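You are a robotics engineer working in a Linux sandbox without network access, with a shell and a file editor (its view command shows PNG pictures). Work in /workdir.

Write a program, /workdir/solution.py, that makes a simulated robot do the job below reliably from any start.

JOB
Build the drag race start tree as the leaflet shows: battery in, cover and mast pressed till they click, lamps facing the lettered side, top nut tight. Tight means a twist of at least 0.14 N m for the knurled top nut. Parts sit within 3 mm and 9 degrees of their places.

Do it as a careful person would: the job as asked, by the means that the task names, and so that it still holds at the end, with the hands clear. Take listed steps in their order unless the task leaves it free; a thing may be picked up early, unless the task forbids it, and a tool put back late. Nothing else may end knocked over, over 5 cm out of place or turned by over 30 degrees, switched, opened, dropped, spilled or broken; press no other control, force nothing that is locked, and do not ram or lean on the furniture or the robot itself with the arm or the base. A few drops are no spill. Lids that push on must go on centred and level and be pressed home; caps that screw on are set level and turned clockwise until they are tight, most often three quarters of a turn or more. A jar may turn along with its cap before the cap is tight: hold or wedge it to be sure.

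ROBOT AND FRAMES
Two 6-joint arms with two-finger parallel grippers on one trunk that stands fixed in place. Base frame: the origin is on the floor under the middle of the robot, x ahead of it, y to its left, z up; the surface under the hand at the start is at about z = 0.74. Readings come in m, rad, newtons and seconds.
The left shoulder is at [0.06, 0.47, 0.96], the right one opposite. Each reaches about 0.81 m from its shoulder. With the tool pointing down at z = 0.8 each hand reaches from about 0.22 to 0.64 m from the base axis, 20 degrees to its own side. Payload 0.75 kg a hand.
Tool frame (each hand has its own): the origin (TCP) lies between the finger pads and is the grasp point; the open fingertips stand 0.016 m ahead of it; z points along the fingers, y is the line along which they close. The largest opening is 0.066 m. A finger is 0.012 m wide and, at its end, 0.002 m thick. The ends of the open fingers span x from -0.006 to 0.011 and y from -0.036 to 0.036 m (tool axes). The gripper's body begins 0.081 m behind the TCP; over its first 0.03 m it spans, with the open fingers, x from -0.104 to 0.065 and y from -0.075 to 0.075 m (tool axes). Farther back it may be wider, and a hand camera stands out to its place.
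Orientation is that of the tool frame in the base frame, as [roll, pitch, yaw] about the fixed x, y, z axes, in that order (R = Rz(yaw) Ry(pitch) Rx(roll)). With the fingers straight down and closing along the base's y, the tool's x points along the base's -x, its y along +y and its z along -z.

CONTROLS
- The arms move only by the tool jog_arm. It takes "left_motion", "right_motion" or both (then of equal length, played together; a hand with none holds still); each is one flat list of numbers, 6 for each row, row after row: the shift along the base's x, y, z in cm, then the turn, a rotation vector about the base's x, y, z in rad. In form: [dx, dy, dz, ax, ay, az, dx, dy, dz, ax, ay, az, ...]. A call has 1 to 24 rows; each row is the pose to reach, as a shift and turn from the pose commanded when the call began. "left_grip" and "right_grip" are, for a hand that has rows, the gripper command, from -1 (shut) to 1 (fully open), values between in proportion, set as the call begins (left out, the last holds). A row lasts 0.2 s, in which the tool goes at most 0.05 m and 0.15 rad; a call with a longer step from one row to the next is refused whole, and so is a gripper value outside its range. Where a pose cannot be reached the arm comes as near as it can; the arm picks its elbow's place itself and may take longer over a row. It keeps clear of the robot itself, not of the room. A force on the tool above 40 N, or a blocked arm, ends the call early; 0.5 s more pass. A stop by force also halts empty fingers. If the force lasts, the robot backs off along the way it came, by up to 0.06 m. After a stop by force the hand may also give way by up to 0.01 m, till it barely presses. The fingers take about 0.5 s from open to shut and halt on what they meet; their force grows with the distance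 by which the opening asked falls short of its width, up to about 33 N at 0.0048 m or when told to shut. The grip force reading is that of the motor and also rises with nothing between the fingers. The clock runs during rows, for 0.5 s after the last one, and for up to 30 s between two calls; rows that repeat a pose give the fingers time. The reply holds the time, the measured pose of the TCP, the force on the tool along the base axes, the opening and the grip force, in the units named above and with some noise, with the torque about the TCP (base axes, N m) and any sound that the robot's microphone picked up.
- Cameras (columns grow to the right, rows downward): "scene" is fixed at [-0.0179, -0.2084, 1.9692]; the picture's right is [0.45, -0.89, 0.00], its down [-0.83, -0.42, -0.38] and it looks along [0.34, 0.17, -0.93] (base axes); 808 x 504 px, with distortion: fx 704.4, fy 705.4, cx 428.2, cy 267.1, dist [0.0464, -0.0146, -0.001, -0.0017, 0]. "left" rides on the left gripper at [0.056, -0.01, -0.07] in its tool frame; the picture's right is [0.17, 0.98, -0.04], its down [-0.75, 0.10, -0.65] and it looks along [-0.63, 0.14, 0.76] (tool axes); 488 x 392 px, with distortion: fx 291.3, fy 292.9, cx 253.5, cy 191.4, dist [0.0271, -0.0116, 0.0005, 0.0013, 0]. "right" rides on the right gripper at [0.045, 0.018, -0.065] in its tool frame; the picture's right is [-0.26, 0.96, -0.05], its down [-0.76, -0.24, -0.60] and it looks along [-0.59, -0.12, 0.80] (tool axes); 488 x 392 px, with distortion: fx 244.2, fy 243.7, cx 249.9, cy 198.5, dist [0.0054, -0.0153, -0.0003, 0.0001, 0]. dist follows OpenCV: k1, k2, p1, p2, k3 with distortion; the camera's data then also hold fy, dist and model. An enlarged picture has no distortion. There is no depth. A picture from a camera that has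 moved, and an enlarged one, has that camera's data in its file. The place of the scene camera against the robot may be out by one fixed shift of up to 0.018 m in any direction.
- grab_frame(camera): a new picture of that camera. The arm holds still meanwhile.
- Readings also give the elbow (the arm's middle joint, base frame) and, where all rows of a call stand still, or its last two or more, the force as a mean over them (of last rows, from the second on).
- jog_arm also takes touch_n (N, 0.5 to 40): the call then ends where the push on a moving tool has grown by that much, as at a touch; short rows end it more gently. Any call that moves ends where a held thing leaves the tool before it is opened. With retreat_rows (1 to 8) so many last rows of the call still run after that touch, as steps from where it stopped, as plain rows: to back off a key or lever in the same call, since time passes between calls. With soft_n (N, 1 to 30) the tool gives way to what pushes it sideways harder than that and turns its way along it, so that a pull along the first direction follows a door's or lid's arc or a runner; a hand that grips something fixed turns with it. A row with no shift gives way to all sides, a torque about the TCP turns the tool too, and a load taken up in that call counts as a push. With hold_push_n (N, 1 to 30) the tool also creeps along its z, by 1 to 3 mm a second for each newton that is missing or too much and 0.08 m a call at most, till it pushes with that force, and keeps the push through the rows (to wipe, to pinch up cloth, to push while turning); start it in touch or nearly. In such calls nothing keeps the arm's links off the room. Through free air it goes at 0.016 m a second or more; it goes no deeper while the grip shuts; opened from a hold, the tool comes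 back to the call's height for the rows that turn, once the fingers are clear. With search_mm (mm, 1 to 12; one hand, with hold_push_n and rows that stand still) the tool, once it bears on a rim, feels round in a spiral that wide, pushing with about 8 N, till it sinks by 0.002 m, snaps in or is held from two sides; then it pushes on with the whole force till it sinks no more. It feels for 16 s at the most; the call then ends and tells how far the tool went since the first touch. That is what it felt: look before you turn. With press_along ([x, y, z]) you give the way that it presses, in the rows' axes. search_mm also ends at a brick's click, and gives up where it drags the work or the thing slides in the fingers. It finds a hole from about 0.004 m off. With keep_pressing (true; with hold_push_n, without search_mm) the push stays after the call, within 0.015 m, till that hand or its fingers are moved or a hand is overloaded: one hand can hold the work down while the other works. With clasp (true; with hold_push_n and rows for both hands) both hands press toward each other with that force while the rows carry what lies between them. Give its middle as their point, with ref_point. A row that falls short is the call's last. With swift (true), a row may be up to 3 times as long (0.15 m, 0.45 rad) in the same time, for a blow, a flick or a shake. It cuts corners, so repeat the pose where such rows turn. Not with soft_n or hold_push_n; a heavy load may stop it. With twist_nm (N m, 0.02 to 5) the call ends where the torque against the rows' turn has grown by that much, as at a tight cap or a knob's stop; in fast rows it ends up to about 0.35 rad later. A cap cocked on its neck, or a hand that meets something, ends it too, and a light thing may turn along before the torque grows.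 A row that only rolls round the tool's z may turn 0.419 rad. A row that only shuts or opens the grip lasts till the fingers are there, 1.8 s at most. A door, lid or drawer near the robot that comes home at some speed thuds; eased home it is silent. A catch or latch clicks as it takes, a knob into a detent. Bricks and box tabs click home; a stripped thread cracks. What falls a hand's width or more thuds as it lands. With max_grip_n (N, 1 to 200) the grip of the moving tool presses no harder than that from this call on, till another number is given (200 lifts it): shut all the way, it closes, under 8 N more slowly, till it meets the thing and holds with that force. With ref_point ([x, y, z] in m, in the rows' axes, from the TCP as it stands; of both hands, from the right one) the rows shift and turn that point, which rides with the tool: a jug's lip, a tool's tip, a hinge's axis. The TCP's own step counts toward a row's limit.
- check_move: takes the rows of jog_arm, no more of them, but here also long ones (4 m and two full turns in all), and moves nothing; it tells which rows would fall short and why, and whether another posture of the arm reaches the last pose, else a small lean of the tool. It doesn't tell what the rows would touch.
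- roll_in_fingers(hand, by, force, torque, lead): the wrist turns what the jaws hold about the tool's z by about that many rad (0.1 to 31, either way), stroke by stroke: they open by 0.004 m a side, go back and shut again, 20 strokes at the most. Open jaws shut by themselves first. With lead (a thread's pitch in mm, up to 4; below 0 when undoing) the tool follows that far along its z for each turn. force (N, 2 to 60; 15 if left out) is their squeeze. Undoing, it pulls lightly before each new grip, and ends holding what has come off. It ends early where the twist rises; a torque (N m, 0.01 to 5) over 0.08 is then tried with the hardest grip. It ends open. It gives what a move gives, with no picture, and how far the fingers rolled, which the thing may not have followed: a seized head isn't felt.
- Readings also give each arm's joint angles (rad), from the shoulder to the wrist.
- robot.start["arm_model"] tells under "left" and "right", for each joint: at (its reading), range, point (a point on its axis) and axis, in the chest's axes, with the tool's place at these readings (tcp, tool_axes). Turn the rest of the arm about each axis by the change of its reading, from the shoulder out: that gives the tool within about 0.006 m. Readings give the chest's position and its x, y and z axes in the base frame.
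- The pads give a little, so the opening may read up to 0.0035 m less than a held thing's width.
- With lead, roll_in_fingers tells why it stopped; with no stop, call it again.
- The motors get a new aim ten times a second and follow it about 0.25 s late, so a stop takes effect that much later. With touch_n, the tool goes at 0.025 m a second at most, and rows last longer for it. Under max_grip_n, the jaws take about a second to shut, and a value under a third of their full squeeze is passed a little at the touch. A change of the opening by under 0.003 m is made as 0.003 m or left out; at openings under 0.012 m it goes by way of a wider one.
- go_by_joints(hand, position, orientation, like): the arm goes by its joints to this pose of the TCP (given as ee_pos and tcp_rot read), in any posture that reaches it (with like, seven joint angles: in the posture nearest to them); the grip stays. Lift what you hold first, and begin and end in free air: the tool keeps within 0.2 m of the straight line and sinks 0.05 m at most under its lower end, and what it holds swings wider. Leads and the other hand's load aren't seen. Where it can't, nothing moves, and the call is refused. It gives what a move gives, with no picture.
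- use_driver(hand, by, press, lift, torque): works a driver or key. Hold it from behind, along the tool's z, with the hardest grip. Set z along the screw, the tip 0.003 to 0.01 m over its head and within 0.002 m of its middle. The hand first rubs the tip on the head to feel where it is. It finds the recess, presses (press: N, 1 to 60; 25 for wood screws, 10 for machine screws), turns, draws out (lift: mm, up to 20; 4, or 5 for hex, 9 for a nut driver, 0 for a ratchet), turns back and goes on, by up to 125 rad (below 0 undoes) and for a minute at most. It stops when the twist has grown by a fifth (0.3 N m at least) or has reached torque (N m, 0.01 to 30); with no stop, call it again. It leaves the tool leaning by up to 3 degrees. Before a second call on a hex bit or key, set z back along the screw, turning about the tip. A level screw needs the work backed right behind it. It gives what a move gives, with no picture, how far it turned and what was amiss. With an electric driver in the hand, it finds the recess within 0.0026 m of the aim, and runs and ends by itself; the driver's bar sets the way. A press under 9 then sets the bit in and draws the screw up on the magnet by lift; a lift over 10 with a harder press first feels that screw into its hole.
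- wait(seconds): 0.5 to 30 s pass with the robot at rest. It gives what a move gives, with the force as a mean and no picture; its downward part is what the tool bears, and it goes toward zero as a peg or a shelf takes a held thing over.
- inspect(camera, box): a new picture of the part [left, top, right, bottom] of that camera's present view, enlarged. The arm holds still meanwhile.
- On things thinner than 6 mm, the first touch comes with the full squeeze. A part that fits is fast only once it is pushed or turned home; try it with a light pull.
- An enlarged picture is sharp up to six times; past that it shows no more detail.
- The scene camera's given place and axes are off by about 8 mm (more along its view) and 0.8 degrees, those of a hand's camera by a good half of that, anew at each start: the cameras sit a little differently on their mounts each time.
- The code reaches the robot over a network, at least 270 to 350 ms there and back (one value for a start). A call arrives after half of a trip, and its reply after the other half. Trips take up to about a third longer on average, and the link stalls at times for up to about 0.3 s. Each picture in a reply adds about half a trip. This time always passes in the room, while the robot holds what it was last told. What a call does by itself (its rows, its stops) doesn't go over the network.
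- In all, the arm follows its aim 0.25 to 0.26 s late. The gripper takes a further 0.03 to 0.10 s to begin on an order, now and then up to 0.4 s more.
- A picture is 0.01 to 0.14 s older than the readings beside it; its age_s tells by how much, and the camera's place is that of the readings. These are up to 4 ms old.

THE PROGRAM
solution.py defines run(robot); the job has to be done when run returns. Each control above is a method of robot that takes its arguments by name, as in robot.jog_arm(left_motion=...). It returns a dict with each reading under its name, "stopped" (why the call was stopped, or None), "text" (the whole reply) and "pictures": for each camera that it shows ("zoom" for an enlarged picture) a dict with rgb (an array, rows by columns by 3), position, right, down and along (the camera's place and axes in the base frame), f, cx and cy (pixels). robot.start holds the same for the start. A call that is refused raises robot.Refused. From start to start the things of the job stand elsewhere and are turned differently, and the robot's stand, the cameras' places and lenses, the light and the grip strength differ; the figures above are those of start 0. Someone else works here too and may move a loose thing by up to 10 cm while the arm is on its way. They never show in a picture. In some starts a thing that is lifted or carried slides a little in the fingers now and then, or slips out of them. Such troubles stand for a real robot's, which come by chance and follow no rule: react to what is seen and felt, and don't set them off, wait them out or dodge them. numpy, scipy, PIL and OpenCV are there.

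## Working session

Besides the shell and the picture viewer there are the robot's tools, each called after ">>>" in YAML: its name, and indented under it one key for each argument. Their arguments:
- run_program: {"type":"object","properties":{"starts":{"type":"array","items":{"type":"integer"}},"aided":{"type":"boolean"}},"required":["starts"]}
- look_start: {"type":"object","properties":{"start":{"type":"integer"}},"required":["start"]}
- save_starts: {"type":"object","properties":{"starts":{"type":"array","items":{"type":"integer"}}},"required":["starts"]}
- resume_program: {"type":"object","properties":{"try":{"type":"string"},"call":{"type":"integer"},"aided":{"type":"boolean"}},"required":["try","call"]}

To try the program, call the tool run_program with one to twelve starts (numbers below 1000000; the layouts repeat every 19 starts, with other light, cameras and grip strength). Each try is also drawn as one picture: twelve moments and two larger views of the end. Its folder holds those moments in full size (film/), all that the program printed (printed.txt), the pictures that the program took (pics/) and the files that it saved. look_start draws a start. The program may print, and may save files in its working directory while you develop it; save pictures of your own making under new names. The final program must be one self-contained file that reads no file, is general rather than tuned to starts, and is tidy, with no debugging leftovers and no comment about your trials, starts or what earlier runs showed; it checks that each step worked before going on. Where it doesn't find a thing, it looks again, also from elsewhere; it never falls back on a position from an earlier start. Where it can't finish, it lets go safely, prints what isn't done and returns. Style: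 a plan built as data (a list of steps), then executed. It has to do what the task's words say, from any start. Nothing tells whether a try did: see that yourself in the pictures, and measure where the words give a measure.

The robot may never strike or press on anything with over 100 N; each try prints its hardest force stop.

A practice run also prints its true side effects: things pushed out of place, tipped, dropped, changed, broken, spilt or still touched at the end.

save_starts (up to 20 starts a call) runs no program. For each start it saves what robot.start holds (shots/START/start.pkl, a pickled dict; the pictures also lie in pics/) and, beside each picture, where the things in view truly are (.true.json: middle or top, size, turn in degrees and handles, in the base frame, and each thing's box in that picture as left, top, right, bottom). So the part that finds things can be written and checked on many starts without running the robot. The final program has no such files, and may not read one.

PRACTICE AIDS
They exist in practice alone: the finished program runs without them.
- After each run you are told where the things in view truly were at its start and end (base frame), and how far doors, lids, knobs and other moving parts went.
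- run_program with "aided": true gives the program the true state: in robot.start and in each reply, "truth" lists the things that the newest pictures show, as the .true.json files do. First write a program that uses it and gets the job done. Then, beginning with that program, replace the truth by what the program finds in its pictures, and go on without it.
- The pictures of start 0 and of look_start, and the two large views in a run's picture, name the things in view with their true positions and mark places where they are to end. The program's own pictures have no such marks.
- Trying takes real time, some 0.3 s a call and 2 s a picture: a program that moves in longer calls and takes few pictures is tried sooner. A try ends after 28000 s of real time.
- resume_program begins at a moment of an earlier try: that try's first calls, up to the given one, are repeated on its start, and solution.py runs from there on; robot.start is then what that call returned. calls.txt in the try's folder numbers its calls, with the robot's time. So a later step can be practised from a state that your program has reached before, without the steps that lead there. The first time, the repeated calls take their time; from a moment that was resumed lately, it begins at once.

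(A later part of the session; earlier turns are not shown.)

>>> run_program:
  starts: [204,205,206,207,208,211,212,213,216,217,218,220]

```text
start 204: the program ran to its end; ended at 2302 s after 825 calls; force stops 0; side effects: none; picture: runs/027_start204/film.png
truly, at the start (base frame, m): start tree base middle [0.454, -0.115, 0.757], turned -97.0 degrees; block battery middle [0.318, -0.12, 0.747], turned 86.0 degrees; red lamp pod middle [0.443, 0.083, 0.749], turned 54.0 degrees; green lamp pod middle [0.467, 0.191, 0.749], turned -70.0 degrees; amber lamp pod middle [0.349, 0.11, 0.749], turned 47.0 degrees; amber lamp pod middle [0.549, 0.127, 0.749], turned -108.0 degrees; amber lamp pod middle [0.472, 0.024, 0.749], turned -39.0 degrees; white lamp pod middle [0.446, -0.286, 0.749], turned -148.0 degrees; battery cover middle [0.368, -0.018, 0.749], turned -135.0 degrees; square mast middle [0.442, -0.223, 0.82], turned -102.0 degrees; knurled top nut middle [0.326, -0.271, 0.748], turned 25.0 degrees; boxed car middle [0.295, -0.407, 0.779], turned -84.0 degrees; start tree leaflet middle [0.664, -0.061, 0.87], turned -102.0 degrees
truly, at the end (base frame, m): start tree base middle [0.377, -0.095, 0.757], turned -97.0 degrees; red lamp pod middle [0.377, -0.066, 0.785], turned -97.0 degrees; green lamp pod middle [0.377, -0.066, 0.805], turned -97.0 degrees; amber lamp pod middle [0.377, -0.066, 0.866], turned -97.0 degrees; amber lamp pod middle [0.377, -0.066, 0.846], turned -96.0 degrees; amber lamp pod middle [0.377, -0.066, 0.826], turned -97.0 degrees; white lamp pod middle [0.377, -0.066, 0.886], turned -97.0 degrees; battery cover middle [0.373, -0.134, 0.767], turned 83.0 degrees; knurled top nut middle [0.381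, -0.067, 0.907], turned -116.0 degrees; boxed car middle [0.27, -0.82, 0.75], turned -12.0 degrees
truly, parts that move: flat teal box left back ear turns from 90 (shut) to 0 (open) degrees: 0 at the start, 0 to 0 on the way, 0 at the end; flat teal box left side turns from 90 (shut) to 0 (open) degrees: 0 at the start, 0 to 0 on the way, 0 at the end; flat teal box lid turns from 90 (shut) to 0 (open) degrees: -0 at the start, -0 to -0 on the way, -0 at the end; flat teal box left lid wing turns from 90 (shut) to 0 (open) degrees: 0 at the start, 0 to 0 on the way, 0 at the end; flat teal box right back ear turns from 90 (shut) to 0 (open) degrees: 0 at the start, 0 to 0 on the way, 0 at the end; flat teal box right front ear turns from 90 (shut) to 0 (open) degrees: -0 at the start, -0 to -0 on the way, -0 at the end; flat teal box inner wall turns from 90 (shut) to 0 (open) degrees: 0 at the start, 0 to 0 on the way, 0 at the end; flat teal box wall top turns from 90 (shut) to 0 (open) degrees: -0 at the start, -0 to -0 on the way, -0 at the end
[825] END real 2437 s cpu 344 s

start 205: the program ran to its end; ended at 1967 s after 816 calls; force stops 0; side effects: none; picture: runs/027_start205/film.png
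truly, at the start (base frame, m): start tree base middle [0.538, -0.022, 0.763], turned -101.0 degrees; block battery middle [0.437, -0.103, 0.753], turned -156.0 degrees; red lamp pod middle [0.32, 0.033, 0.755], turned -92.0 degrees; green lamp pod middle [0.428, 0.163, 0.755], turned -170.0 degrees; amber lamp pod middle [0.507, 0.239, 0.755], turned -86.0 degrees; amber lamp pod middle [0.403, 0.075, 0.755], turned -159.0 degrees; amber lamp pod middle [0.459, -0.163, 0.755], turned 177.0 degrees; white lamp pod middle [0.398, 0.242, 0.755], turned -75.0 degrees; battery cover middle [0.485, -0.252, 0.756], turned -146.0 degrees; square mast middle [0.547, -0.154, 0.827], turned -80.0 degrees; knurled top nut middle [0.388, -0.243, 0.755], turned 0.0 degrees; boxed car middle [0.601, -0.362, 0.757], turned 24.0 degrees; flat teal box left front ear middle [0.483, -0.492, 0.745], turned to -0.0 degrees (shut 90.0, open 0.0); start tree leaflet middle [0.707, 0.048, 0.876], turned -80.0 degrees; flat teal box left side middle [0.574, -0.476, 0.745], turned to 0.0 degrees (shut 90.0, open 0.0)
truly, at the end (base frame, m): start tree base middle [0.388, -0.099, 0.763], turned -102.0 degrees; block battery middle [0.381, -0.137, 0.771], turned -102.0 degrees; red lamp pod middle [0.39, -0.07, 0.792], turned -102.0 degrees; green lamp pod middle [0.39, -0.07, 0.812], turned -101.0 degrees; amber lamp pod middle [0.39, -0.07, 0.853], turned -101.0 degrees; amber lamp pod middle [0.39, -0.07, 0.832], turned -101.0 degrees; amber lamp pod middle [0.39, -0.07, 0.873], turned -101.0 degrees; white lamp pod middle [0.39, -0.07, 0.893], turned -101.0 degrees; battery cover middle [0.38, -0.137, 0.774], turned -101.0 degrees; knurled top nut middle [0.394, -0.071, 0.914],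 turned -159.0 degrees
truly, parts that move: flat teal box left front ear turns from 90 (shut) to 0 (open) degrees: -0 at the start, -0 to -0 on the way, -0 at the end; flat teal box left side turns from 90 (shut) to 0 (open) degrees: 0 at the start, 0 to 0 on the way, 0 at the end; flat teal box wall top turns from 90 (shut) to 0 (open) degrees: -0 at the start, -0 to -0 on the way, -0 at the end; flat teal box front wall turns from 90 (shut) to 0 (open) degrees: -0 at the start, -0 to -0 on the way, -0 at the end; flat teal box left lid wing turns from 90 (shut) to 0 (open) degrees: 0 at the start, 0 to 0 on the way, 0 at the end; flat teal box left back ear turns from 90 (shut) to 0 (open) degrees: 0 at the start, 0 to 0 on the way, 0 at the end; flat teal box inner wall turns from 90 (shut) to 0 (open) degrees: 0 at the start, 0 to 0 on the way, 0 at the end
[816] END real 2199 s cpu 128 s

start 206: the program ran to its end; ended at 232 s after 49 calls; force stops 0; side effects: none; picture: runs/027_start206/film.png
truly, at the start (base frame, m): start tree base middle [0.415, -0.2, 0.757], turned -6.0 degrees; block battery middle [0.322, -0.063, 0.747], turned 79.0 degrees; red lamp pod middle [0.27, -0.259, 0.749], turned 132.0 degrees; green lamp pod middle [0.31, 0.142, 0.749], turned -126.0 degrees; amber lamp pod middle [0.291, 0.043, 0.749], turned 128.0 degrees; amber lamp pod middle [0.431, -0.368, 0.749], turned 109.0 degrees; amber lamp pod middle [0.383, -0.06, 0.749], turned -88.0 degrees; white lamp pod middle [0.444, -0.064, 0.749], turned -37.0 degrees; battery cover middle [0.387, 0.039, 0.75], turned 110.0 degrees; square mast middle [0.425, -0.28, 0.82], turned -97.0 degrees; knurled top nut middle [0.354, -0.263, 0.748], turned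 46.0 degrees; start tree leaflet middle [0.631, -0.134, 0.87], turned -99.0 degrees; boxed car middle [0.352, -0.538, 0.78], turned -115.0 degrees; flat teal box left front ear middle [0.264, -0.585, 0.739], turned to -0.0 degrees (shut 90.0, open 0.0); flat teal box left side middle [0.356, -0.596, 0.739], turned to 0.0 degrees (shut 90.0, open 0.0)
truly, at the end (base frame, m): start tree base middle [0.415, -0.2, 0.757], turned -6.0 degrees; block battery middle [0.322, -0.063, 0.747], turned 79.0 degrees; red lamp pod middle [0.27, -0.259, 0.749], turned 132.0 degrees; green lamp pod middle [0.31, 0.142, 0.749], turned -126.0 degrees; amber lamp pod middle [0.291, 0.043, 0.749], turned 128.0 degrees; amber lamp pod middle [0.431, -0.368, 0.749], turned 109.0 degrees; amber lamp pod middle [0.383, -0.06, 0.749], turned -88.0 degrees; white lamp pod middle [0.444, -0.064, 0.749], turned -37.0 degrees; battery cover middle [0.387, 0.039, 0.75], turned 110.0 degrees; square mast middle [0.425, -0.28, 0.82], turned -97.0 degrees; knurled top nut middle [0.354, -0.263, 0.748], turned 46.0 degrees; flat teal box right front ear middle [0.24, -0.779, 0.739], turned to -0.0 degrees (shut 90.0, open 0.0); flat teal box inner wall middle [0.205, -0.676, 0.739], turned to 0.0 degrees (shut 90.0, open 0.0); flat teal box wall top middle [0.229, -0.679, 0.739], turned to -0.0 degrees (shut 90.0, open 0.0); flat teal box front wall middle [0.254, -0.682, 0.739], turned to -0.0 degrees (shut 90.0, open 0.0); boxed car middle [0.309, -0.891, 0.751], turned -7.0 degrees
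truly, parts that move: flat teal box left front ear turns from 90 (shut) to 0 (open) degrees: -0 at the start, -0 to -0 on the way, -0 at the end; flat teal box left side turns from 90 (shut) to 0 (open) degrees: 0 at the start, 0 to 0 on the way, 0 at the end; flat teal box front wall turns from 90 (shut) to 0 (open) degrees: -0 at the start, -0 to -0 on the way, -0 at the end; flat teal box right front ear turns from 90 (shut) to 0 (open) degrees: -0 at the start, -0 to -0 on the way, -0 at the end; flat teal box inner wall turns from 90 (shut) to 0 (open) degrees: 0 at the start, 0 to 0 on the way, 0 at the end; flat teal box wall top turns from 90 (shut) to 0 (open) degrees: -0 at the start, -0 to -0 on the way, -0 at the end; flat teal box left back ear turns from 90 (shut) to 0 (open) degrees: 0 at the start, 0 to 0 on the way, 0 at the end; flat teal box left lid wing turns from 90 (shut) to 0 (open) degrees: 0 at the start, 0 to 0 on the way, 0 at the end
[47] Not done: bring the base within reach; lay the bat
[49] END real 337 s cpu 118 s

start 207: the program ran to its end; ended at 2166 s after 882 calls; force stops 0; side effects: none; picture: runs/027_start207/film.png
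truly, at the start (base frame, m): start tree base middle [0.468, 0.02, 0.76], turned -116.0 degrees; block battery middle [0.384, 0.078, 0.749], turned -131.0 degrees; red lamp pod middle [0.353, 0.175, 0.751], turned -72.0 degrees; green lamp pod middle [0.284, -0.194, 0.751], turned -51.0 degrees; amber lamp pod middle [0.31, -0.032, 0.751], turned -100.0 degrees; amber lamp pod middle [0.401, -0.128, 0.751], turned -20.0 degrees; amber lamp pod middle [0.518, 0.169, 0.751], turned -100.0 degrees; white lamp pod middle [0.411, -0.077, 0.751], turned 166.0 degrees; battery cover middle [0.416, -0.292, 0.752], turned 134.0 degrees; square mast middle [0.423, -0.205, 0.828], turned -102.0 degrees; knurled top nut middle [0.323, -0.14, 0.75], turned -89.0 degrees; start tree leaflet middle [0.648, -0.08, 0.871], turned -102.0 degrees; boxed car middle [0.33, -0.442, 0.758], turned -25.0 degrees
truly, at the end (base frame, m): start tree base middle [0.384, -0.084, 0.76], turned -116.0 degrees; block battery middle [0.366, -0.121, 0.769], turned -116.0 degrees; red lamp pod middle [0.394, -0.054, 0.79], turned -116.0 degrees; green lamp pod middle [0.394, -0.054, 0.812], turned -113.0 degrees; amber lamp pod middle [0.394, -0.054, 0.834], turned -116.0 degrees; amber lamp pod middle [0.394, -0.054, 0.856], turned -116.0 degrees; amber lamp pod middle [0.395, -0.054, 0.878], turned -116.0 degrees; white lamp pod middle [0.394, -0.054, 0.9], turned -115.0 degrees; battery cover middle [0.366, -0.122, 0.771], turned 64.0 degrees; knurled top nut middle [0.398, -0.056, 0.922], turned -9.0 degrees; boxed car middle [0.206, -0.852, 0.752], turned -50.0 degrees; flat teal box right side middle [0.285, -0.706, 0.74], turned to 0.0 degrees (shut 90.0, open 0.0); flat teal box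 front wall middle [0.217, -0.591, 0.74], turned to -0.0 degrees (shut 90.0, open 0.0); flat teal box middle [0.305, -0.61, 0.74], turned -102.0 degrees; flat teal box right back ear middle [0.373, -0.724, 0.74], turned to 0.0 degrees (shut 90.0, open 0.0); flat teal box left front ear middle [0.235, -0.494, 0.74], turned to -0.0 degrees (shut 90.0, open 0.0)
truly, parts that move: flat teal box back wall turns from 90 (shut) to 0 (open) degrees: -0 at the start, -0 to -0 on the way, -0 at the end; flat teal box left back ear turns from 90 (shut) to 0 (open) degrees: 0 at the start, 0 to 0 on the way, 0 at the end; flat teal box lid turns from 90 (shut) to 0 (open) degrees: -0 at the start, -0 to -0 on the way, -0 at the end; flat teal box left lid wing turns from 90 (shut) to 0 (open) degrees: 0 at the start, 0 to 0 on the way, 0 at the end; flat teal box right side turns from 90 (shut) to 0 (open) degrees: 0 at the start, 0 to 0 on the way, 0 at the end; flat teal box right back ear turns from 90 (shut) to 0 (open) degrees: 0 at the start, 0 to 0 on the way, 0 at the end; flat teal box front wall turns from 90 (shut) to 0 (open) degrees: -0 at the start, -0 to -0 on the way, -0 at the end; flat teal box left front ear turns from 90 (shut) to 0 (open) degrees: -0 at the start, -0 to -0 on the way, -0 at the end
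[882] END real 2282 s cpu 148 s

start 208: the program ran to its end; ended at 1223 s after 483 calls; force stops 0; side effects: none; picture: runs/027_start208/film.png
truly, at the start (base frame, m): start tree base middle [0.469, -0.006, 0.755], turned 2.0 degrees; block battery middle [0.393, 0.171, 0.745], turned -153.0 degrees; red lamp pod middle [0.386, -0.091, 0.747], turned 29.0 degrees; green lamp pod middle [0.455, 0.123, 0.747], turned -68.0 degrees; amber lamp pod middle [0.5, 0.276, 0.747], turned -107.0 degrees; amber lamp pod middle [0.328, -0.231, 0.746], turned 159.0 degrees; amber lamp pod middle [0.511, 0.078, 0.747], turned 63.0 degrees; white lamp pod middle [0.354, 0.252, 0.747], turned 132.0 degrees; battery cover middle [0.343, 0.076, 0.748], turned -155.0 degrees; square mast middle [0.485, -0.127, 0.818], turned -95.0 degrees; knurled top nut middle [0.341, 0.138, 0.746], turned 23.0 degrees; start tree leaflet middle [0.683, 0.018, 0.868], turned -94.0 degrees; boxed car middle [0.403, -0.359, 0.749], turned -33.0 degrees; flat teal box left front ear middle [0.334, -0.437, 0.737], turned to -0.0 degrees (shut 90.0, open 0.0)
truly, at the end (base frame, m): start tree base middle [0.417, -0.012, 0.755], turned 6.0 degrees; block battery middle [0.456, -0.009, 0.763], turned 6.0 degrees; red lamp pod middle [0.389, -0.019, 0.783], turned 6.0 degrees; green lamp pod middle [0.389, -0.019, 0.804], turned 4.0 degrees; amber lamp pod middle [0.5, 0.276, 0.747], turned -107.0 degrees; amber lamp pod middle [0.341, -0.288, 0.745], turned 165.0 degrees; amber lamp pod middle [0.511, 0.078, 0.747], turned 63.0 degrees; white lamp pod middle [0.354, 0.252, 0.747], turned 132.0 degrees; battery cover middle [0.455, -0.008, 0.765], turned 6.0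 degrees; square mast middle [0.388, -0.015, 0.83], turned -84.0 degrees; knurled top nut middle [0.341, 0.138, 0.746], turned 23.0 degrees; flat teal box right front ear middle [0.316, -0.632, 0.737], turned to -0.0 degrees (shut 90.0, open 0.0); boxed car middle [0.389, -0.741, 0.749], turned -5.0 degrees; flat teal box inner wall middle [0.278, -0.53, 0.737], turned to 0.0 degrees (shut 90.0, open 0.0); flat teal box wall top middle [0.303, -0.533, 0.737], turned to -0.0 degrees (shut 90.0, open 0.0); flat teal box front wall middle [0.327, -0.535, 0.737], turned to -0.0 degrees (shut 90.0, open 0.0)
truly, parts that move: flat teal box left front ear turns from 90 (shut) to 0 (open) degrees: -0 at the start, -0 to -0 on the way, -0 at the end; flat teal box right side turns from 90 (shut) to 0 (open) degrees: 0 at the start, 0 to 0 on the way, 0 at the end; flat teal box right back ear turns from 90 (shut) to 0 (open) degrees: 0 at the start, 0 to 0 on the way, 0 at the end; flat teal box back wall turns from 90 (shut) to 0 (open) degrees: -0 at the start, -0 to -0 on the way, -0 at the end; flat teal box right front ear turns from 90 (shut) to 0 (open) degrees: -0 at the start, -0 to -0 on the way, -0 at the end; flat teal box inner wall turns from 90 (shut) to 0 (open) degrees: 0 at the start, 0 to 0 on the way, 0 at the end; flat teal box wall top turns from 90 (shut) to 0 (open) degrees: -0 at the start, -0 to -0 on the way, -0 at the end; flat teal box front wall turns from 90 (shut) to 0 (open) degrees: -0 at the start, -0 to -0 on the way, -0 at the end
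[481] Not done: slide on lamp pod 3 (amber); slide on la
[481] END real 1123 s cpu 89 s

start 211: the program ran to its end; ended at 1813 s after 735 calls; force stops 0; side effects: none; picture: runs/027_start211/film.png
truly, at the start (base frame, m): start tree base middle [0.496, -0.014, 0.766], turned -106.0 degrees; block battery middle [0.442, 0.161, 0.757], turned 45.0 degrees; red lamp pod middle [0.509, 0.097, 0.758], turned -93.0 degrees; green lamp pod middle [0.462, 0.217, 0.758], turned -43.0 degrees; amber lamp pod middle [0.353, 0.047, 0.758], turned 79.0 degrees; amber lamp pod middle [0.327, -0.049, 0.758], turned 54.0 degrees; amber lamp pod middle [0.275, -0.232, 0.758], turned 152.0 degrees; white lamp pod middle [0.438, 0.087, 0.758], turned 175.0 degrees; battery cover middle [0.411, 0.008, 0.759], turned 43.0 degrees; square mast middle [0.442, -0.176, 0.827], turned -100.0 degrees; knurled top nut middle [0.355, 0.173, 0.758], turned 115.0 degrees; boxed car middle [0.372, -0.364, 0.794], turned 72.0 degrees; start tree leaflet middle [0.66, -0.025, 0.88], turned -101.0 degrees; flat teal box left front ear middle [0.263, -0.471, 0.749], turned to -0.0 degrees (shut 90.0, open 0.0); flat teal box left side middle [0.354, -0.487, 0.749], turned to 0.0 degrees (shut 90.0, open 0.0)
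truly, at the end (base frame, m): start tree base middle [0.36, -0.082, 0.766], turned -106.0 degrees; block battery middle [0.349, -0.117, 0.774], turned -106.0 degrees; red lamp pod middle [0.364, -0.055, 0.793], turned -106.0 degrees; green lamp pod middle [0.364, -0.055, 0.813], turned -106.0 degrees; amber lamp pod middle [0.364, -0.055, 0.852], turned -106.0 degrees; amber lamp pod middle [0.364, -0.055, 0.871], turned -106.0 degrees; amber lamp pod middle [0.364, -0.055, 0.832], turned -106.0 degrees; white lamp pod middle [0.364, -0.055, 0.89], turned -106.0 degrees; battery cover middle [0.35, -0.118, 0.776], turned -106.0 degrees; knurled top nut middle [0.367, -0.056, 0.91], turned -65.0 degrees; flat teal box right front ear middle [0.227, -0.663, 0.749], turned to -0.0 degrees (shut 90.0, open 0.0); boxed car middle [0.29, -0.779, 0.76], turned -10.0 degrees; flat teal box inner wall middle [0.199, -0.558, 0.749], turned to 0.0 degrees (shut 90.0, open 0.0); flat teal box right side middle [0.319, -0.68, 0.749], turned to 0.0 degrees (shut 90.0, open 0.0); flat teal box wall top middle [0.223, -0.563, 0.749], turned to -0.0 degrees (shut 90.0, open 0.0); flat teal box front wall middle [0.247, -0.567, 0.749], turned to -0.0 degrees (shut 90.0, open 0.0)
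truly, parts that move: flat teal box left front ear turns from 90 (shut) to 0 (open) degrees: -0 at the start, -0 to -0 on the way, -0 at the end; flat teal box left side turns from 90 (shut) to 0 (open) degrees: 0 at the start, 0 to 0 on the way, 0 at the end; flat teal box back wall turns from 90 (shut) to 0 (open) degrees: -0 at the start, -0 to -0 on the way, -0 at the end; flat teal box left back ear turns from 90 (shut) to 0 (open) degrees: 0 at the start, 0 to 0 on the way, 0 at the end; flat teal box right back ear turns from 90 (shut) to 0 (open) degrees: 0 at the start, 0 to 0 on the way, 0 at the end; flat teal box lid turns from 90 (shut) to 0 (open) degrees: -0 at the start, -0 to -0 on the way, -0 at the end; flat teal box right front ear turns from 90 (shut) to 0 (open) degrees: -0 at the start, -0 to -0 on the way, -0 at the end; flat teal box inner wall turns from 90 (shut) to 0 (open) degrees: 0 at the start, 0 to 0 on the way, 0 at the end
[735] END real 1959 s cpu 125 s

start 212: the program ran to its end; ended at 1727 s after 735 calls; force stops 0; side effects: none; picture: runs/027_start212/film.png
truly, at the start (base frame, m): start tree base middle [0.493, -0.038, 0.752], turned -77.0 degrees; block battery middle [0.485, 0.113, 0.742], turned -179.0 degrees; red lamp pod middle [0.327, -0.017, 0.743], turned -13.0 degrees; green lamp pod middle [0.318, 0.068, 0.743], turned -87.0 degrees; amber lamp pod middle [0.502, 0.188, 0.743], turned -40.0 degrees; amber lamp pod middle [0.401, 0.145, 0.743], turned -148.0 degrees; amber lamp pod middle [0.426, 0.071, 0.743], turned -79.0 degrees; white lamp pod middle [0.38, -0.205, 0.743], turned -105.0 degrees; battery cover middle [0.368, -0.095, 0.744], turned -128.0 degrees; square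 mast middle [0.526, -0.211, 0.817], turned -87.0 degrees; knurled top nut middle [0.402, 0.012, 0.743], turned 24.0 degrees; start tree leaflet middle [0.71, -0.03, 0.864], turned -87.0 degrees
truly, at the end (base frame, m): start tree base middle [0.387, -0.077, 0.752], turned -77.0 degrees; block battery middle [0.395, -0.115, 0.761], turned -77.0 degrees; red lamp pod middle [0.377, -0.049, 0.781], turned -77.0 degrees; green lamp pod middle [0.377, -0.048, 0.802], turned -78.0 degrees; amber lamp pod middle [0.377, -0.048, 0.844], turned -78.0 degrees; amber lamp pod middle [0.377, -0.048, 0.823], turned -78.0 degrees; amber lamp pod middle [0.377, -0.048, 0.865], turned -77.0 degrees; white lamp pod middle [0.377, -0.048, 0.886], turned -78.0 degrees; battery cover middle [0.396, -0.116, 0.763], turned -77.0 degrees; knurled top nut middle [0.381, -0.048, 0.907], turned -23.0 degrees; flat teal box inner wall middle [0.38, -0.64, 0.733], turned to 0.0 degrees (shut 90.0, open 0.0); flat teal box wall top middle [0.404, -0.638, 0.733], turned to -0.0 degrees (shut 90.0, open 0.0); flat teal box right front ear middle [0.433, -0.735, 0.733], turned to -0.0 degrees (shut 90.0, open 0.0)
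truly, parts that move: flat teal box front wall turns from 90 (shut) to 0 (open) degrees: -0 at the start, -0 to -0 on the way, -0 at the end; flat teal box wall top turns from 90 (shut) to 0 (open) degrees: -0 at the start, -0 to -0 on the way, -0 at the end; flat teal box inner wall turns from 90 (shut) to 0 (open) degrees: 0 at the start, 0 to 0 on the way, 0 at the end; flat teal box left front ear turns from 90 (shut) to 0 (open) degrees: -0 at the start, -0 to -0 on the way, -0 at the end; flat teal box right front ear turns from 90 (shut) to 0 (open) degrees: -0 at the start, -0 to -0 on the way, -0 at the end; flat teal box left side turns from 90 (shut) to 0 (open) degrees: 0 at the start, 0 to 0 on the way, 0 at the end; flat teal box left back ear turns from 90 (shut) to 0 (open) degrees: 0 at the start, 0 to 0 on the way, 0 at the end; flat teal box left lid wing turns from 90 (shut) to 0 (open) degrees: 0 at the start, 0 to 0 on the way, 0 at the end
[735] END real 1915 s cpu 123 s

start 213: the program crashed; ended at 24 s after 11 calls; force stops 0; side effects: none; picture: runs/027_start213/film.png
truly, at the start (base frame, m): start tree base middle [0.488, 0.195, 0.768], turned -83.0 degrees; block battery middle [0.336, -0.007, 0.758], turned -177.0 degrees; red lamp pod middle [0.403, -0.021, 0.76], turned 137.0 degrees; green lamp pod middle [0.287, 0.25, 0.76], turned -120.0 degrees; amber lamp pod middle [0.431, 0.044, 0.76], turned 153.0 degrees; amber lamp pod middle [0.452, 0.308, 0.76], turned 59.0 degrees; amber lamp pod middle [0.346, 0.091, 0.76], turned -51.0 degrees; white lamp pod middle [0.522, 0.041, 0.76], turned 96.0 degrees; battery cover middle [0.389, -0.149, 0.761], turned 149.0 degrees; square mast middle [0.473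, -0.087, 0.836], turned -90.0 degrees; knurled top nut middle [0.486, -0.014, 0.759], turned -66.0 degrees; boxed car middle [0.462, -0.284, 0.767], turned 26.0 degrees; flat teal box left front ear middle [0.354, -0.41, 0.749], turned to -0.0 degrees (shut 90.0, open 0.0); start tree leaflet middle [0.666, 0.085, 0.88], turned -90.0 degrees; flat teal box left side middle [0.446, -0.409, 0.749], turned to 0.0 degrees (shut 90.0, open 0.0)
truly, at the end (base frame, m): start tree base middle [0.488, 0.195, 0.768], turned -83.0 degrees; block battery middle [0.336, -0.007, 0.758], turned -177.0 degrees; red lamp pod middle [0.403, -0.021, 0.76], turned 137.0 degrees; green lamp pod middle [0.287, 0.25, 0.76], turned -120.0 degrees; amber lamp pod middle [0.431, 0.044, 0.76], turned 153.0 degrees; amber lamp pod middle [0.452, 0.308, 0.76], turned 59.0 degrees; amber lamp pod middle [0.346, 0.091, 0.76], turned -51.0 degrees; white lamp pod middle [0.522, 0.041, 0.76], turned 96.0 degrees; square mast middle [0.473, -0.087, 0.836], turned -90.0 degrees; knurled top nut middle [0.486, -0.014, 0.759], turned -66.0 degrees
truly, parts that move: flat teal box left front ear turns from 90 (shut) to 0 (open) degrees: -0 at the start, -0 to -0 on the way, -0 at the end; flat teal box left side turns from 90 (shut) to 0 (open) degrees: 0 at the start, 0 to 0 on the way, 0 at the end; flat teal box right side turns from 90 (shut) to 0 (open) degrees: 0 at the start, 0 to 0 on the way, 0 at the end; flat teal box right front ear turns from 90 (shut) to 0 (open) degrees: -0 at the start, -0 to -0 on the way, -0 at the end; flat teal box front wall turns from 90 (shut) to 0 (open) degrees: -0 at the start, -0 to -0 on the way, -0 at the end; flat teal box right back ear turns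 from 90 (shut) to 0 (open) degrees: 0 at the start, 0 to 0 on the way, 0 at the end; flat teal box inner wall turns from 90 (shut) to 0 (open) degrees: 0 at the start, 0 to 0 on the way, 0 at the end
[11] END real 17 s cpu 1 s
Traceback (most recent call last):
  File "solution.py", line 2298, in run
    else: _run(R)
          ~~~~^^^
  File "solution.py", line 2173, in run
    if not carry_out(builder, step):
           ~~~~~~~~~^^^^^^^^^^^^^^^
  File "solution.py", line 2288, in carry_out
    say('=====',step.task,'t=%.0f'%b.link.readings['time']); _ST[N()]=_state(); return _co(b,step)
                                                                                       ~~~^^^^^^^^
  File "solution.py", line 2162, in carry_out
    step.action(builder, step.part)
    ~~~~~~~~~~~^^^^^^^^^^^^^^^^^^^^
  File "solution.py", line 2064, in survey
    bench.find(bench.find_mat())
               ~~~~~~~~~~~~~~^^
  File "solution.py", line 1218, in find_mat
    self.low, self.high = self.bare.min(0)[:2] - MAT_RIM, self.bare.max(0)[:2] + MAT_RIM
                          ~~~~~~~~~~~~~^^^
ValueError: zero-size array to reduction operation minimum which has no identity

start 216: the program ran to its end; ended at 538 s after 127 calls; force stops 0; side effects: none; picture: runs/027_start216/film.png
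truly, at the start (base frame, m): start tree base middle [0.459, -0.257, 0.755], turned 66.0 degrees; block battery middle [0.51, 0.012, 0.745], turned 66.0 degrees; red lamp pod middle [0.281, -0.308, 0.747], turned 96.0 degrees; green lamp pod middle [0.259, -0.4, 0.747], turned 38.0 degrees; amber lamp pod middle [0.242, -0.255, 0.747], turned -135.0 degrees; amber lamp pod middle [0.565, -0.128, 0.747], turned -97.0 degrees; amber lamp pod middle [0.378, -0.076, 0.747], turned 139.0 degrees; white lamp pod middle [0.349, -0.188, 0.747], turned 118.0 degrees; battery cover middle [0.395, 0.013, 0.748], turned 45.0 degrees; square mast middle [0.383, -0.365, 0.82], turned -121.0 degrees; knurled top nut middle [0.558, -0.07, 0.746], turned -1.0 degrees; boxed car middle [0.191, -0.5, 0.749], turned -82.0 degrees; start tree leaflet middle [0.635, -0.298, 0.868], turned -120.0 degrees; flat teal box left side middle [0.194, -0.627, 0.737], turned to 0.0 degrees (shut 90.0, open 0.0); flat teal box left back ear middle [0.271, -0.673, 0.737], turned to 0.0 degrees (shut 90.0, open 0.0)
truly, at the end (base frame, m): start tree base middle [0.459, -0.257, 0.755], turned 66.0 degrees; block battery middle [0.51, 0.012, 0.745], turned 66.0 degrees; red lamp pod middle [0.281, -0.308, 0.747], turned 96.0 degrees; green lamp pod middle [0.259, -0.4, 0.747], turned 38.0 degrees; amber lamp pod middle [0.242, -0.255, 0.747], turned -135.0 degrees; amber lamp pod middle [0.374, -0.269, 0.747], turned -175.0 degrees; amber lamp pod middle [0.378, -0.076, 0.747], turned 139.0 degrees; white lamp pod middle [0.349, -0.188, 0.747], turned 118.0 degrees; battery cover middle [0.395, 0.013, 0.748], turned 45.0 degrees; square mast middle [0.383, -0.365, 0.82], turned -121.0 degrees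; knurled top nut middle [0.618, -0.019, 0.746], turned 2.0 degrees; flat teal box right side middle [0.094, -0.796, 0.737], turned to 0.0 degrees (shut 90.0, open 0.0); flat teal box middle [0.144, -0.711, 0.737], turned -121.0 degrees; flat teal box right back ear middle [0.171, -0.842, 0.737], turned to 0.0 degrees (shut 90.0, open 0.0); flat teal box right front ear middle [0.014, -0.748, 0.737], turned to -0.0 degrees (shut 90.0, open 0.0); boxed car middle [0.008, -0.854, 0.749], turned -3.0 degrees
truly, parts that move: flat teal box left side turns from 90 (shut) to 0 (open) degrees: 0 at the start, 0 to 0 on the way, 0 at the end; flat teal box left back ear turns from 90 (shut) to 0 (open) degrees: 0 at the start, 0 to 0 on the way, 0 at the end; flat teal box left lid wing turns from 90 (shut) to 0 (open) degrees: 0 at the start, 0 to 0 on the way, 0 at the end; flat teal box back wall turns from 90 (shut) to 0 (open) degrees: -0 at the start, -0 to -0 on the way, -0 at the end; flat teal box right side turns from 90 (shut) to 0 (open) degrees: 0 at the start, 0 to 0 on the way, 0 at the end; flat teal box right back ear turns from 90 (shut) to 0 (open) degrees: 0 at the start, 0 to 0 on the way, 0 at the end; flat teal box right front ear turns from 90 (shut) to 0 (open) degrees: -0 at the start, -0 to -0 on the way, -0 at the end; flat teal box lid turns from 90 (shut) to 0 (open) degrees: -0 at the start, -0 to -0 on the way, -0 at the end
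[127] Not done: bring the base within reach; lay the bat
[127] END real 752 s cpu 341 s

start 217: the program ran to its end; ended at 1886 s after 768 calls; force stops 0; side effects: none; picture: runs/027_start217/film.png
truly, at the start (base frame, m): start tree base middle [0.485, -0.008, 0.766], turned -98.0 degrees; block battery middle [0.398, -0.145, 0.756], turned 6.0 degrees; red lamp pod middle [0.389, 0.053, 0.758], turned 68.0 degrees; green lamp pod middle [0.369, 0.233, 0.758], turned 90.0 degrees; amber lamp pod middle [0.518, -0.168, 0.758], turned 173.0 degrees; amber lamp pod middle [0.468, 0.197, 0.758], turned -151.0 degrees; amber lamp pod middle [0.366, -0.032, 0.758], turned 10.0 degrees; white lamp pod middle [0.497, 0.12, 0.758], turned 97.0 degrees; battery cover middle [0.585, 0.106, 0.759], turned -20.0 degrees; square mast middle [0.46, -0.206, 0.829], turned -102.0 degrees; knurled top nut middle [0.371, 0.141, 0.757], turned 61.0 degrees; boxed car middle [0.307, -0.4, 0.765], turned -42.0 degrees; start tree leaflet middle [0.685, -0.081, 0.879], turned -102.0 degrees
truly, at the end (base frame, m): start tree base middle [0.385, -0.11, 0.766], turned -98.0 degrees; red lamp pod middle [0.386, -0.081, 0.794], turned -100.0 degrees; green lamp pod middle [0.386, -0.081, 0.815], turned -98.0 degrees; amber lamp pod middle [0.386, -0.081, 0.855], turned -98.0 degrees; amber lamp pod middle [0.386, -0.081, 0.835], turned -98.0 degrees; amber lamp pod middle [0.386, -0.081, 0.875], turned -98.0 degrees; white lamp pod middle [0.386, -0.081, 0.896], turned -98.0 degrees; battery cover middle [0.38, -0.148, 0.776], turned -98.0 degrees; knurled top nut middle [0.39, -0.081, 0.916], turned 100.0 degrees; boxed car middle [0.287,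 -0.803, 0.759], turned -12.0 degrees; flat teal box inner wall middle [0.204, -0.579, 0.748], turned to 0.0 degrees (shut 90.0, open 0.0); flat teal box right side middle [0.319, -0.705, 0.748], turned to 0.0 degrees (shut 90.0, open 0.0); flat teal box wall top middle [0.227, -0.585, 0.748], turned to -0.0 degrees (shut 90.0, open 0.0); flat teal box front wall middle [0.252, -0.59, 0.748], turned to -0.0 degrees (shut 90.0, open 0.0); flat teal box middle [0.34, -0.61, 0.748], turned -102.0 degrees; flat teal box right back ear middle [0.407, -0.725, 0.748], turned to 0.0 degrees (shut 90.0, open 0.0)
truly, parts that move: flat teal box back wall turns from 90 (shut) to 0 (open) degrees: -0 at the start, -0 to -0 on the way, -0 at the end; flat teal box left back ear turns from 90 (shut) to 0 (open) degrees: 0 at the start, 0 to 0 on the way, 0 at the end; flat teal box left side turns from 90 (shut) to 0 (open) degrees: 0 at the start, 0 to 0 on the way, 0 at the end; flat teal box lid turns from 90 (shut) to 0 (open) degrees: -0 at the start, -0 to -0 on the way, -0 at the end; flat teal box inner wall turns from 90 (shut) to 0 (open) degrees: 0 at the start, 0 to 0 on the way, 0 at the end; flat teal box right side turns from 90 (shut) to 0 (open) degrees: 0 at the start, 0 to 0 on the way, 0 at the end; flat teal box wall top turns from 90 (shut) to 0 (open) degrees: -0 at the start, -0 to -0 on the way, -0 at the end; flat teal box front wall turns from 90 (shut) to 0 (open) degrees: -0 at the start, -0 to -0 on the way, -0 at the end
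[768] END real 2020 s cpu 132 s

start 218: the program ran to its end; ended at 295 s after 106 calls; force stops 0; side effects: none; picture: runs/027_start218/film.png
truly, at the start (base frame, m): start tree base middle [0.548, 0.263, 0.769], turned -24.0 degrees; block battery middle [0.496, 0.136, 0.759], turned 127.0 degrees; red lamp pod middle [0.426, -0.15, 0.76], turned 20.0 degrees; green lamp pod middle [0.422, 0.285, 0.76], turned 179.0 degrees; amber lamp pod middle [0.45, 0.068, 0.76], turned 89.0 degrees; amber lamp pod middle [0.393, 0.064, 0.76], turned -109.0 degrees; amber lamp pod middle [0.414, 0.352, 0.76], turned -65.0 degrees; white lamp pod middle [0.327, 0.132, 0.76], turned -64.0 degrees; battery cover middle [0.493, -0.027, 0.761], turned 68.0 degrees; square mast middle [0.499, -0.077, 0.833], turned -98.0 degrees; knurled top nut middle [0.519, 0.055, 0.76], turned 125.0 degrees; boxed car middle [0.483, -0.247, 0.791], turned 101.0 degrees
truly, at the end (base frame, m): start tree base middle [0.548, 0.263, 0.769], turned -24.0 degrees; block battery middle [0.338, -0.127, 0.759], turned 82.0 degrees; red lamp pod middle [0.426, -0.15, 0.76], turned 20.0 degrees; green lamp pod middle [0.422, 0.285, 0.76], turned 179.0 degrees; amber lamp pod middle [0.45, 0.068, 0.76], turned 89.0 degrees; amber lamp pod middle [0.393, 0.064, 0.76], turned -109.0 degrees; amber lamp pod middle [0.414, 0.352, 0.76], turned -65.0 degrees; white lamp pod middle [0.327, 0.132, 0.76], turned -64.0 degrees; battery cover middle [0.493, -0.027, 0.761], turned 68.0 degrees; square mast middle [0.499, -0.077, 0.833], turned -98.0 degrees; knurled top nut middle [0.519, 0.055, 0.76], turned 125.0 degrees; boxed car middle [0.389, -0.748, 0.763], turned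 -36.0 degrees; flat teal box right front ear middle [0.308, -0.574, 0.75], turned to -0.0 degrees (shut 90.0, open 0.0)
truly, parts that move: flat teal box left back ear turns from 90 (shut) to 0 (open) degrees: 0 at the start, 0 to 0 on the way, 0 at the end; flat teal box left side turns from 90 (shut) to 0 (open) degrees: 0 at the start, 0 to 0 on the way, 0 at the end; flat teal box left lid wing turns from 90 (shut) to 0 (open) degrees: 0 at the start, 0 to 0 on the way, 0 at the end; flat teal box back wall turns from 90 (shut) to 0 (open) degrees: -0 at the start, -0 to -0 on the way, -0 at the end; flat teal box right front ear turns from 90 (shut) to 0 (open) degrees: -0 at the start, -0 to -0 on the way, -0 at the end; flat teal box right side turns from 90 (shut) to 0 (open) degrees: 0 at the start, 0 to 0 on the way, 0 at the end; flat teal box right back ear turns from 90 (shut) to 0 (open) degrees: 0 at the start, 0 to 0 on the way, 0 at the end; flat teal box front wall turns from 90 (shut) to 0 (open) degrees: -0 at the start, -0 to -0 on the way, -0 at the end
[104] Not done: bring the base within reach; lay the bat
[106] END real 275 s cpu 44 s

start 220: the program ran to its end; ended at 1985 s after 819 calls; force stops 0; side effects: none; picture: runs/027_start220/film.png
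truly, at the start (base frame, m): start tree base middle [0.525, -0.025, 0.757], turned -89.0 degrees; block battery middle [0.359, 0.117, 0.747], turned -178.0 degrees; red lamp pod middle [0.501, 0.122, 0.748], turned 60.0 degrees; green lamp pod middle [0.437, -0.287, 0.748], turned -106.0 degrees; amber lamp pod middle [0.298, 0.119, 0.748], turned 98.0 degrees; amber lamp pod middle [0.355, -0.046, 0.748], turned 163.0 degrees; amber lamp pod middle [0.395, 0.054, 0.748], turned 6.0 degrees; white lamp pod middle [0.412, 0.178, 0.748], turned -79.0 degrees; battery cover middle [0.45, -0.168, 0.749], turned -8.0 degrees; square mast middle [0.524, -0.19, 0.825], turned -85.0 degrees; knurled top nut middle [0.33, -0.221, 0.748], turned -140.0 degrees; start tree leaflet middle [0.696, 0.018, 0.869], turned -86.0 degrees
truly, at the end (base frame, m): start tree base middle [0.394, -0.099, 0.757], turned -89.0 degrees; block battery middle [0.393, -0.141, 0.767], turned -90.0 degrees; red lamp pod middle [0.389, -0.068, 0.788], turned -91.0 degrees; green lamp pod middle [0.389, -0.068, 0.81], turned -87.0 degrees; amber lamp pod middle [0.389, -0.068, 0.832], turned -91.0 degrees; amber lamp pod middle [0.389, -0.068, 0.854], turned -89.0 degrees; amber lamp pod middle [0.389, -0.068, 0.876], turned -89.0 degrees; white lamp pod middle [0.389, -0.068, 0.897], turned -89.0 degrees; battery cover middle [0.394, -0.141, 0.768], turned -89.0 degrees; square mast middle [0.393, -0.068, 0.839], turned 1.0 degrees; knurled top nut middle [0.393, -0.068, 0.92], turned -101.0 degrees
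truly, parts that move: flat teal box inner wall turns from 90 (shut) to 0 (open) degrees: 0 at the start, 0 to 0 on the way, 0 at the end; flat teal box wall top turns from 90 (shut) to 0 (open) degrees: -0 at the start, -0 to -0 on the way, -0 at the end; flat teal box front wall turns from 90 (shut) to 0 (open) degrees: -0 at the start, -0 to -0 on the way, -0 at the end; flat teal box left front ear turns from 90 (shut) to 0 (open) degrees: -0 at the start, -0 to -0 on the way, -0 at the end; flat teal box left side turns from 90 (shut) to 0 (open) degrees: 0 at the start, 0 to 0 on the way, 0 at the end; flat teal box left back ear turns from 90 (shut) to 0 (open) degrees: 0 at the start, 0 to 0 on the way, 0 at the end; flat teal box left lid wing turns from 90 (shut) to 0 (open) degrees: 0 at the start, 0 to 0 on the way, 0 at the end
[819] END real 2046 s cpu 138 s
```

```bash
cd /workdir && cat > dev/sm <<'E'
#!/bin/bash
# sm run : troubles and final twist of each start of a run
for d in /workdir/runs/$1_start*; do echo "--- ${d##*start} $(grep TWIST $d/trace.txt | tail -1 | sed 's/  */ /g' | cut -c1-22) $(grep 'SEAT nut' $d/trace.txt | tail -1 | sed 's/  */ /g' | cut -d' ' -f4-)"; grep -E "PRINT|heard: [^s]|heard: s[^n]" $d/trace.txt | grep -v -e END -e "Not done" | sed 's/PRINT [^:]*: //; s/; the commanded.*//' | cut -c1-120 | uniq -f1 -c | sed 's/  */ /g'; done
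E
chmod +x dev/sm; dev/sm 027; cat src/b_view.py | sed -n 55,190p
```

```text
--- 204 [818] TWIST 0.23 5.0 i 0.87/132 [ 0.2 -0.4 1.3 -0.4 0.1 0.2]
 1 [335] the green pod is not to be seen where it was
--- 205 [809] TWIST 0.25 5.0 i 0.90/134 [ 0.2 -0.3 0.8 -0.9 -0. -0.1]
--- 206  
 8 [47] no way was found to bring the amber pod within reach
--- 207 [874] TWIST 0.25 5.0 i 0.90/131 [ 0.3 0. 0.8 0.1 -0.2 0.1]
--- 208  
 2 [143] jog_arm was refused: row 2 steps farther than a row can; nothing moved
 1 [264] the cover did not go in
 1 [469] the amber pod is not to be seen where it was
 7 [481] no way was found to bring the amber pod within reach
--- 211 [727] TWIST 0.22 5.0 i 0.92/132 [-0.1 0.2 1. -0.2 -0.2 0.1]
--- 212 [727] TWIST 0.23 5.0 i 0.90/132 [ 0.3 -0.2 1.1 -0.2 -0.2 -0.1]
--- 213  
--- 216  
 1 [110] the nut is not to be seen where it was
 7 [127] no way was found to bring the nut within reach
--- 217 [761] TWIST 0.32 5.0 i 0.93/132 [-0.1 0.2 1.2 0.4 -0. 0. ]
 1 [356] the amber pod is not to be seen where it was
--- 218  
 8 [66] no way was found to bring the cover within reach
--- 220 [812] TWIST 0.31 5.0 i 0.93/132 [ 0.2 -0.1 1.3 0.4 -1.3 0.5]
 1 [69] the amber pod is not to be seen where it was


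def grid_lines(view, low=-np.inf, high=np.inf):
    """Rays to points on thin bright lines in a rectangle of the table, the lines' normals, and their angular width."""
    above = view.eye[2]
    sigma = float(np.clip(0.35 * MM * view.f / above, 0.9, 2.5))
    grey = cv2.GaussianBlur(np.log(view.rgb.astype(np.float32).mean(2) + 12), (0, 0), sigma)
    gx, gy, xx, yy, xy = (cv2.Sobel(grey, -1, a, b, scale=(a + b) / 8)
                          for a, b in ((1, 0), (0, 1), (2, 0), (0, 2), (1, 1)))
    bend = np.maximum(np.hypot((xx - yy) / 2, xy) - (xx + yy) / 2, 1e-6)
    across = 0.5 * np.arctan2(cv2.GaussianBlur(-2 * xy * bend, (0, 0), 1.3 * sigma),
                              cv2.GaussianBlur((yy - xx) * bend, (0, 0), 1.3 * sigma))
    nx, ny = np.cos(across), np.sin(across)
    off = (gx * nx + gy * ny) / bend
    span = cv2.morphologyEx(grey, cv2.MORPH_GRADIENT, np.ones((2 * int(2.5 * sigma) + 1,) * 2, np.uint8))
    on = (np.abs(off) < 0.55) & (bend * sigma ** 2 > 0.005) & (span < 0.35) & (grey > np.log(55))
    on[:4] = on[-4:] = False
    on[:, :4] = on[:, -4:] = False
    normals = np.c_[nx[on], ny[on]]
    rays = view.rays(np.argwhere(on)[:, ::-1] + normals * off[on][:, None])
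    sink, places = rays @ view.pose[2, :3], on_floor(view.pose, rays)
    keep = np.flatnonzero((sink < -0.2) & (view.f * GRID * sink ** 2 / above / norm(rays) > 3.5 * sigma)
                          & ((places > low) & (places < high)).all(1))
    keep = np.sort(keep[np.argsort(bend[on][keep])[len(keep) // 3:]])
    return rays[keep], normals[keep], np.full(len(keep), sigma / view.f)


def line_misfit(axes, rays, normals):
    """Sine of the angle between each line and either direction of the grid."""
    return np.array([(unit(axes[k, :2] - rays[:, :2] * axes[k, 2]) * normals).sum(1) for k in (0, 1)])


def on_floor(pose, rays):
    rays = rays @ pose[:3, :3].T
    return pose[:2, 3] - rays[:, :2] / rays[:, 2:] * pose[2, 3]


def grid_pose(lines, guess):
    """A camera's pose over the grid, in the cell nearest to the guess; None if no grid is seen."""
    rays, normals, widths = (part[::max(1, len(part) // 6000)] for part in lines)
    if len(rays) < 200:
        return None
    axes = guess[:3, :3]
    for slack in (0.25, 0.2, 0.15, 0.1, 0.1, 0.07, 0.07, 0.05, 0.05, 0.05):
        both = line_misfit(axes, rays, normals)
        pick = np.abs(both).argmin(0), np.arange(len(rays))
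        miss = both[pick]
        slope = np.stack([line_misfit(turn(e) @ axes, rays, normals)[pick] - miss for e in 1e-4 * np.eye(3)], 1) / 1e-4
        weight = 1 / (1 + (miss / slack) ** 2) ** 2
        axes = turn(-1.3 * np.linalg.solve(slope.T * weight @ slope + 0.3 * np.eye(3), slope.T @ (weight * miss))) @ axes
    keep = np.abs(miss) < 0.2
    if keep.sum() < 150:
        return None
    rays, normals, widths, family = rays[keep], normals[keep], widths[keep], 1 - pick[0][keep]
    pick = np.arange(len(rays)), family

    # Height and phase come from the densest patch; the fit then grows outward from it.
    height = guess[2, 3]
    flat = on_floor(frame(axes, UP), rays)
    radius = max(0.035 / height, 0.07)
    seeds = flat[::max(1, len(flat) // 150)]
    heights = height + np.linspace(-1, 1, 121) * min(0.03 + 0.03 * height, 0.3 * height)
    best, most = None, 0
    for _ in range(4):
        if not len(seeds) or most > 0.6 * len(rays):
            break
        close = norm(seeds[:, None] - flat[None, ::3]) < radius
        middle = seeds[np.minimum(close @ family[::3], close @ (1 - family[::3])).argmax()]
        seeds = seeds[norm(seeds - middle) > 1.5 * radius]
        away = norm(flat - middle) / radius
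        waves = np.array([np.exp(2j * np.pi / GRID * np.outer(heights, (flat - middle)[(away < 1) & (family == k), k]))
                          .sum(1) for k in (0, 1)])
        top = np.abs(waves).sum(0).argmax()
        pose = frame(axes, np.r_[-np.angle(waves[:, top]) / (2 * np.pi) * GRID - middle * heights[top], heights[top]])
        for reach, slack in ((1, 1.5), (1.3, 1.5), (1.7, 1.5), (2.2, 1), (3, 1), (4.5, 1), (7, 0.7), (30, 0.5), (30, 0.5)):
            at = on_floor(pose, rays)[pick]
            line = np.abs(on_floor(pose, rays + np.c_[normals, 0 * widths] * widths[:, None])[pick] - at) + 1e-9
            miss = wrap(at, GRID) / line
            slope = np.stack([on_floor(nudged(pose, e), rays)[pick] - at for e in 1e-5 * np.eye(6)], 1)
            slope /= 1e-5 * line[:, None]
            weight = (away < reach) / (1 + (miss / slack) ** 2) ** 2
            firmness = slope.T * weight @ slope + np.diag([1e4] * 3 + [3e3] * 3)
            pose = nudged(pose, -np.linalg.solve(firmness, slope.T @ (weight * miss)))
        agree = [np.cos(2 * np.pi * at[family == k] / GRID).sum() for k in (0, 1)]
        if min(agree) > 60 and sum(agree) > max(most, 0.15 * len(rays)):
            pose[:2, 3] = guess[:2, 3] + wrap(pose[:2, 3] - guess[:2, 3], GRID)
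            best, most = pose, sum(agree)
    return best


def grid_heading(lines, pose):
    """The direction, within a quarter turn, in which the grid's lines run as seen from this pose."""
    rays, normals, _ = lines
    run = on_floor(pose, rays + np.c_[normals[:, ::-1] * (1e-4, -1e-4), 0 * rays[:, 0]]) - on_floor(pose, rays)
    angles = 4 * np.arctan2(run[:, 1], run[:, 0])
    tried = np.linspace(-np.pi, np.pi, 180)
    return tried[np.argmax([np.exp(12 * np.cos(angles - angle)).sum() for angle in tried])] / 4


def overhead(views, low, high, density=2.0):
    """Views from one place merged into one that looks straight down on a rectangle of the table."""
    eye, scale = views[0].eye, density / MM
    size = np.round((np.array(high) - low) * scale).astype(int)
    merged = View({"rgb": np.zeros((*size, 3)), "f": eye[2] * scale, "position": eye,
                   "cx": (high[1] - eye[1]) * scale + 0.5, "cy": (high[0] - eye[0]) * scale + 0.5,
                   "right": (0, -1, 0), "down": (-1, 0, 0), "along": (0, 0, -1)})
    for view in views:
        warp = merged.lens @ merged.pose[:3, :3].T @ view.pose[:3, :3] @ np.linalg.inv(view.lens)
        inner = np.pad(np.ones(view.size[::-1] - 4, np.uint8), 2)
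        inside = cv2.warpPerspective(inner, warp, size[::-1], flags=cv2.INTER_NEAREST) > 0
        ahead = np.linalg.inv(warp)[2]
        inside &= ahead[0] * np.arange(size[1]) + ahead[1] * np.arange(size[0])[:, None] + ahead[2] > 0
        old, new = merged.rgb[inside], cv2.warpPerspective(view.rgb, warp, size[::-1])[inside]
        shared = np.flatnonzero(old[:, 1] > 0)[::50]
        exposure = np.median(old[shared] / (new[shared] + 0.5), 0) if len(shared) else 1.0
        merged.rgb[inside] = np.minimum(new * np.float32(exposure), 255)
    return merged


def bare_mat(view, low, high):
    """The grid's crossings that an overhead view shows uncovered."""
    xs, ys = (np.arange(np.ceil(a / GRID) + 1, np.floor(b / GRID)) * GRID for a, b in zip(low, high))
    nodes = np.stack([*np.meshgrid(xs, ys, indexing="ij"), np.zeros((len(xs), len(ys)))], -1)
    grey = np.log(view.rgb.astype(np.float32).mean(2) + 12)
    lines = []
    for along, across in ((np.eye(3)[0], np.eye(3)[1]), (np.eye(3)[1], np.eye(3)[0])):
        for side in (-1, 1):
            left, middle, right = (np.mean([sample(grey, view.project(nodes + (side * t * along + k * across) * MM))
                                            for t in np.arange(1.5, 6, 0.5)], 0) for k in (-1.5, 0, 1.5))
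            lines.append(middle - np.maximum(left, right))
    weakest = np.min(lines, 0)
    bare = (weakest > 0.3 * np.sort(weakest, None)[-min(200, weakest.size // 8)]).astype(np.uint8)
    return nodes[cv2.morphologyEx(bare, cv2.MORPH_OPEN, np.ones((3, 3), np.uint8), borderValue=0) > 0]
```

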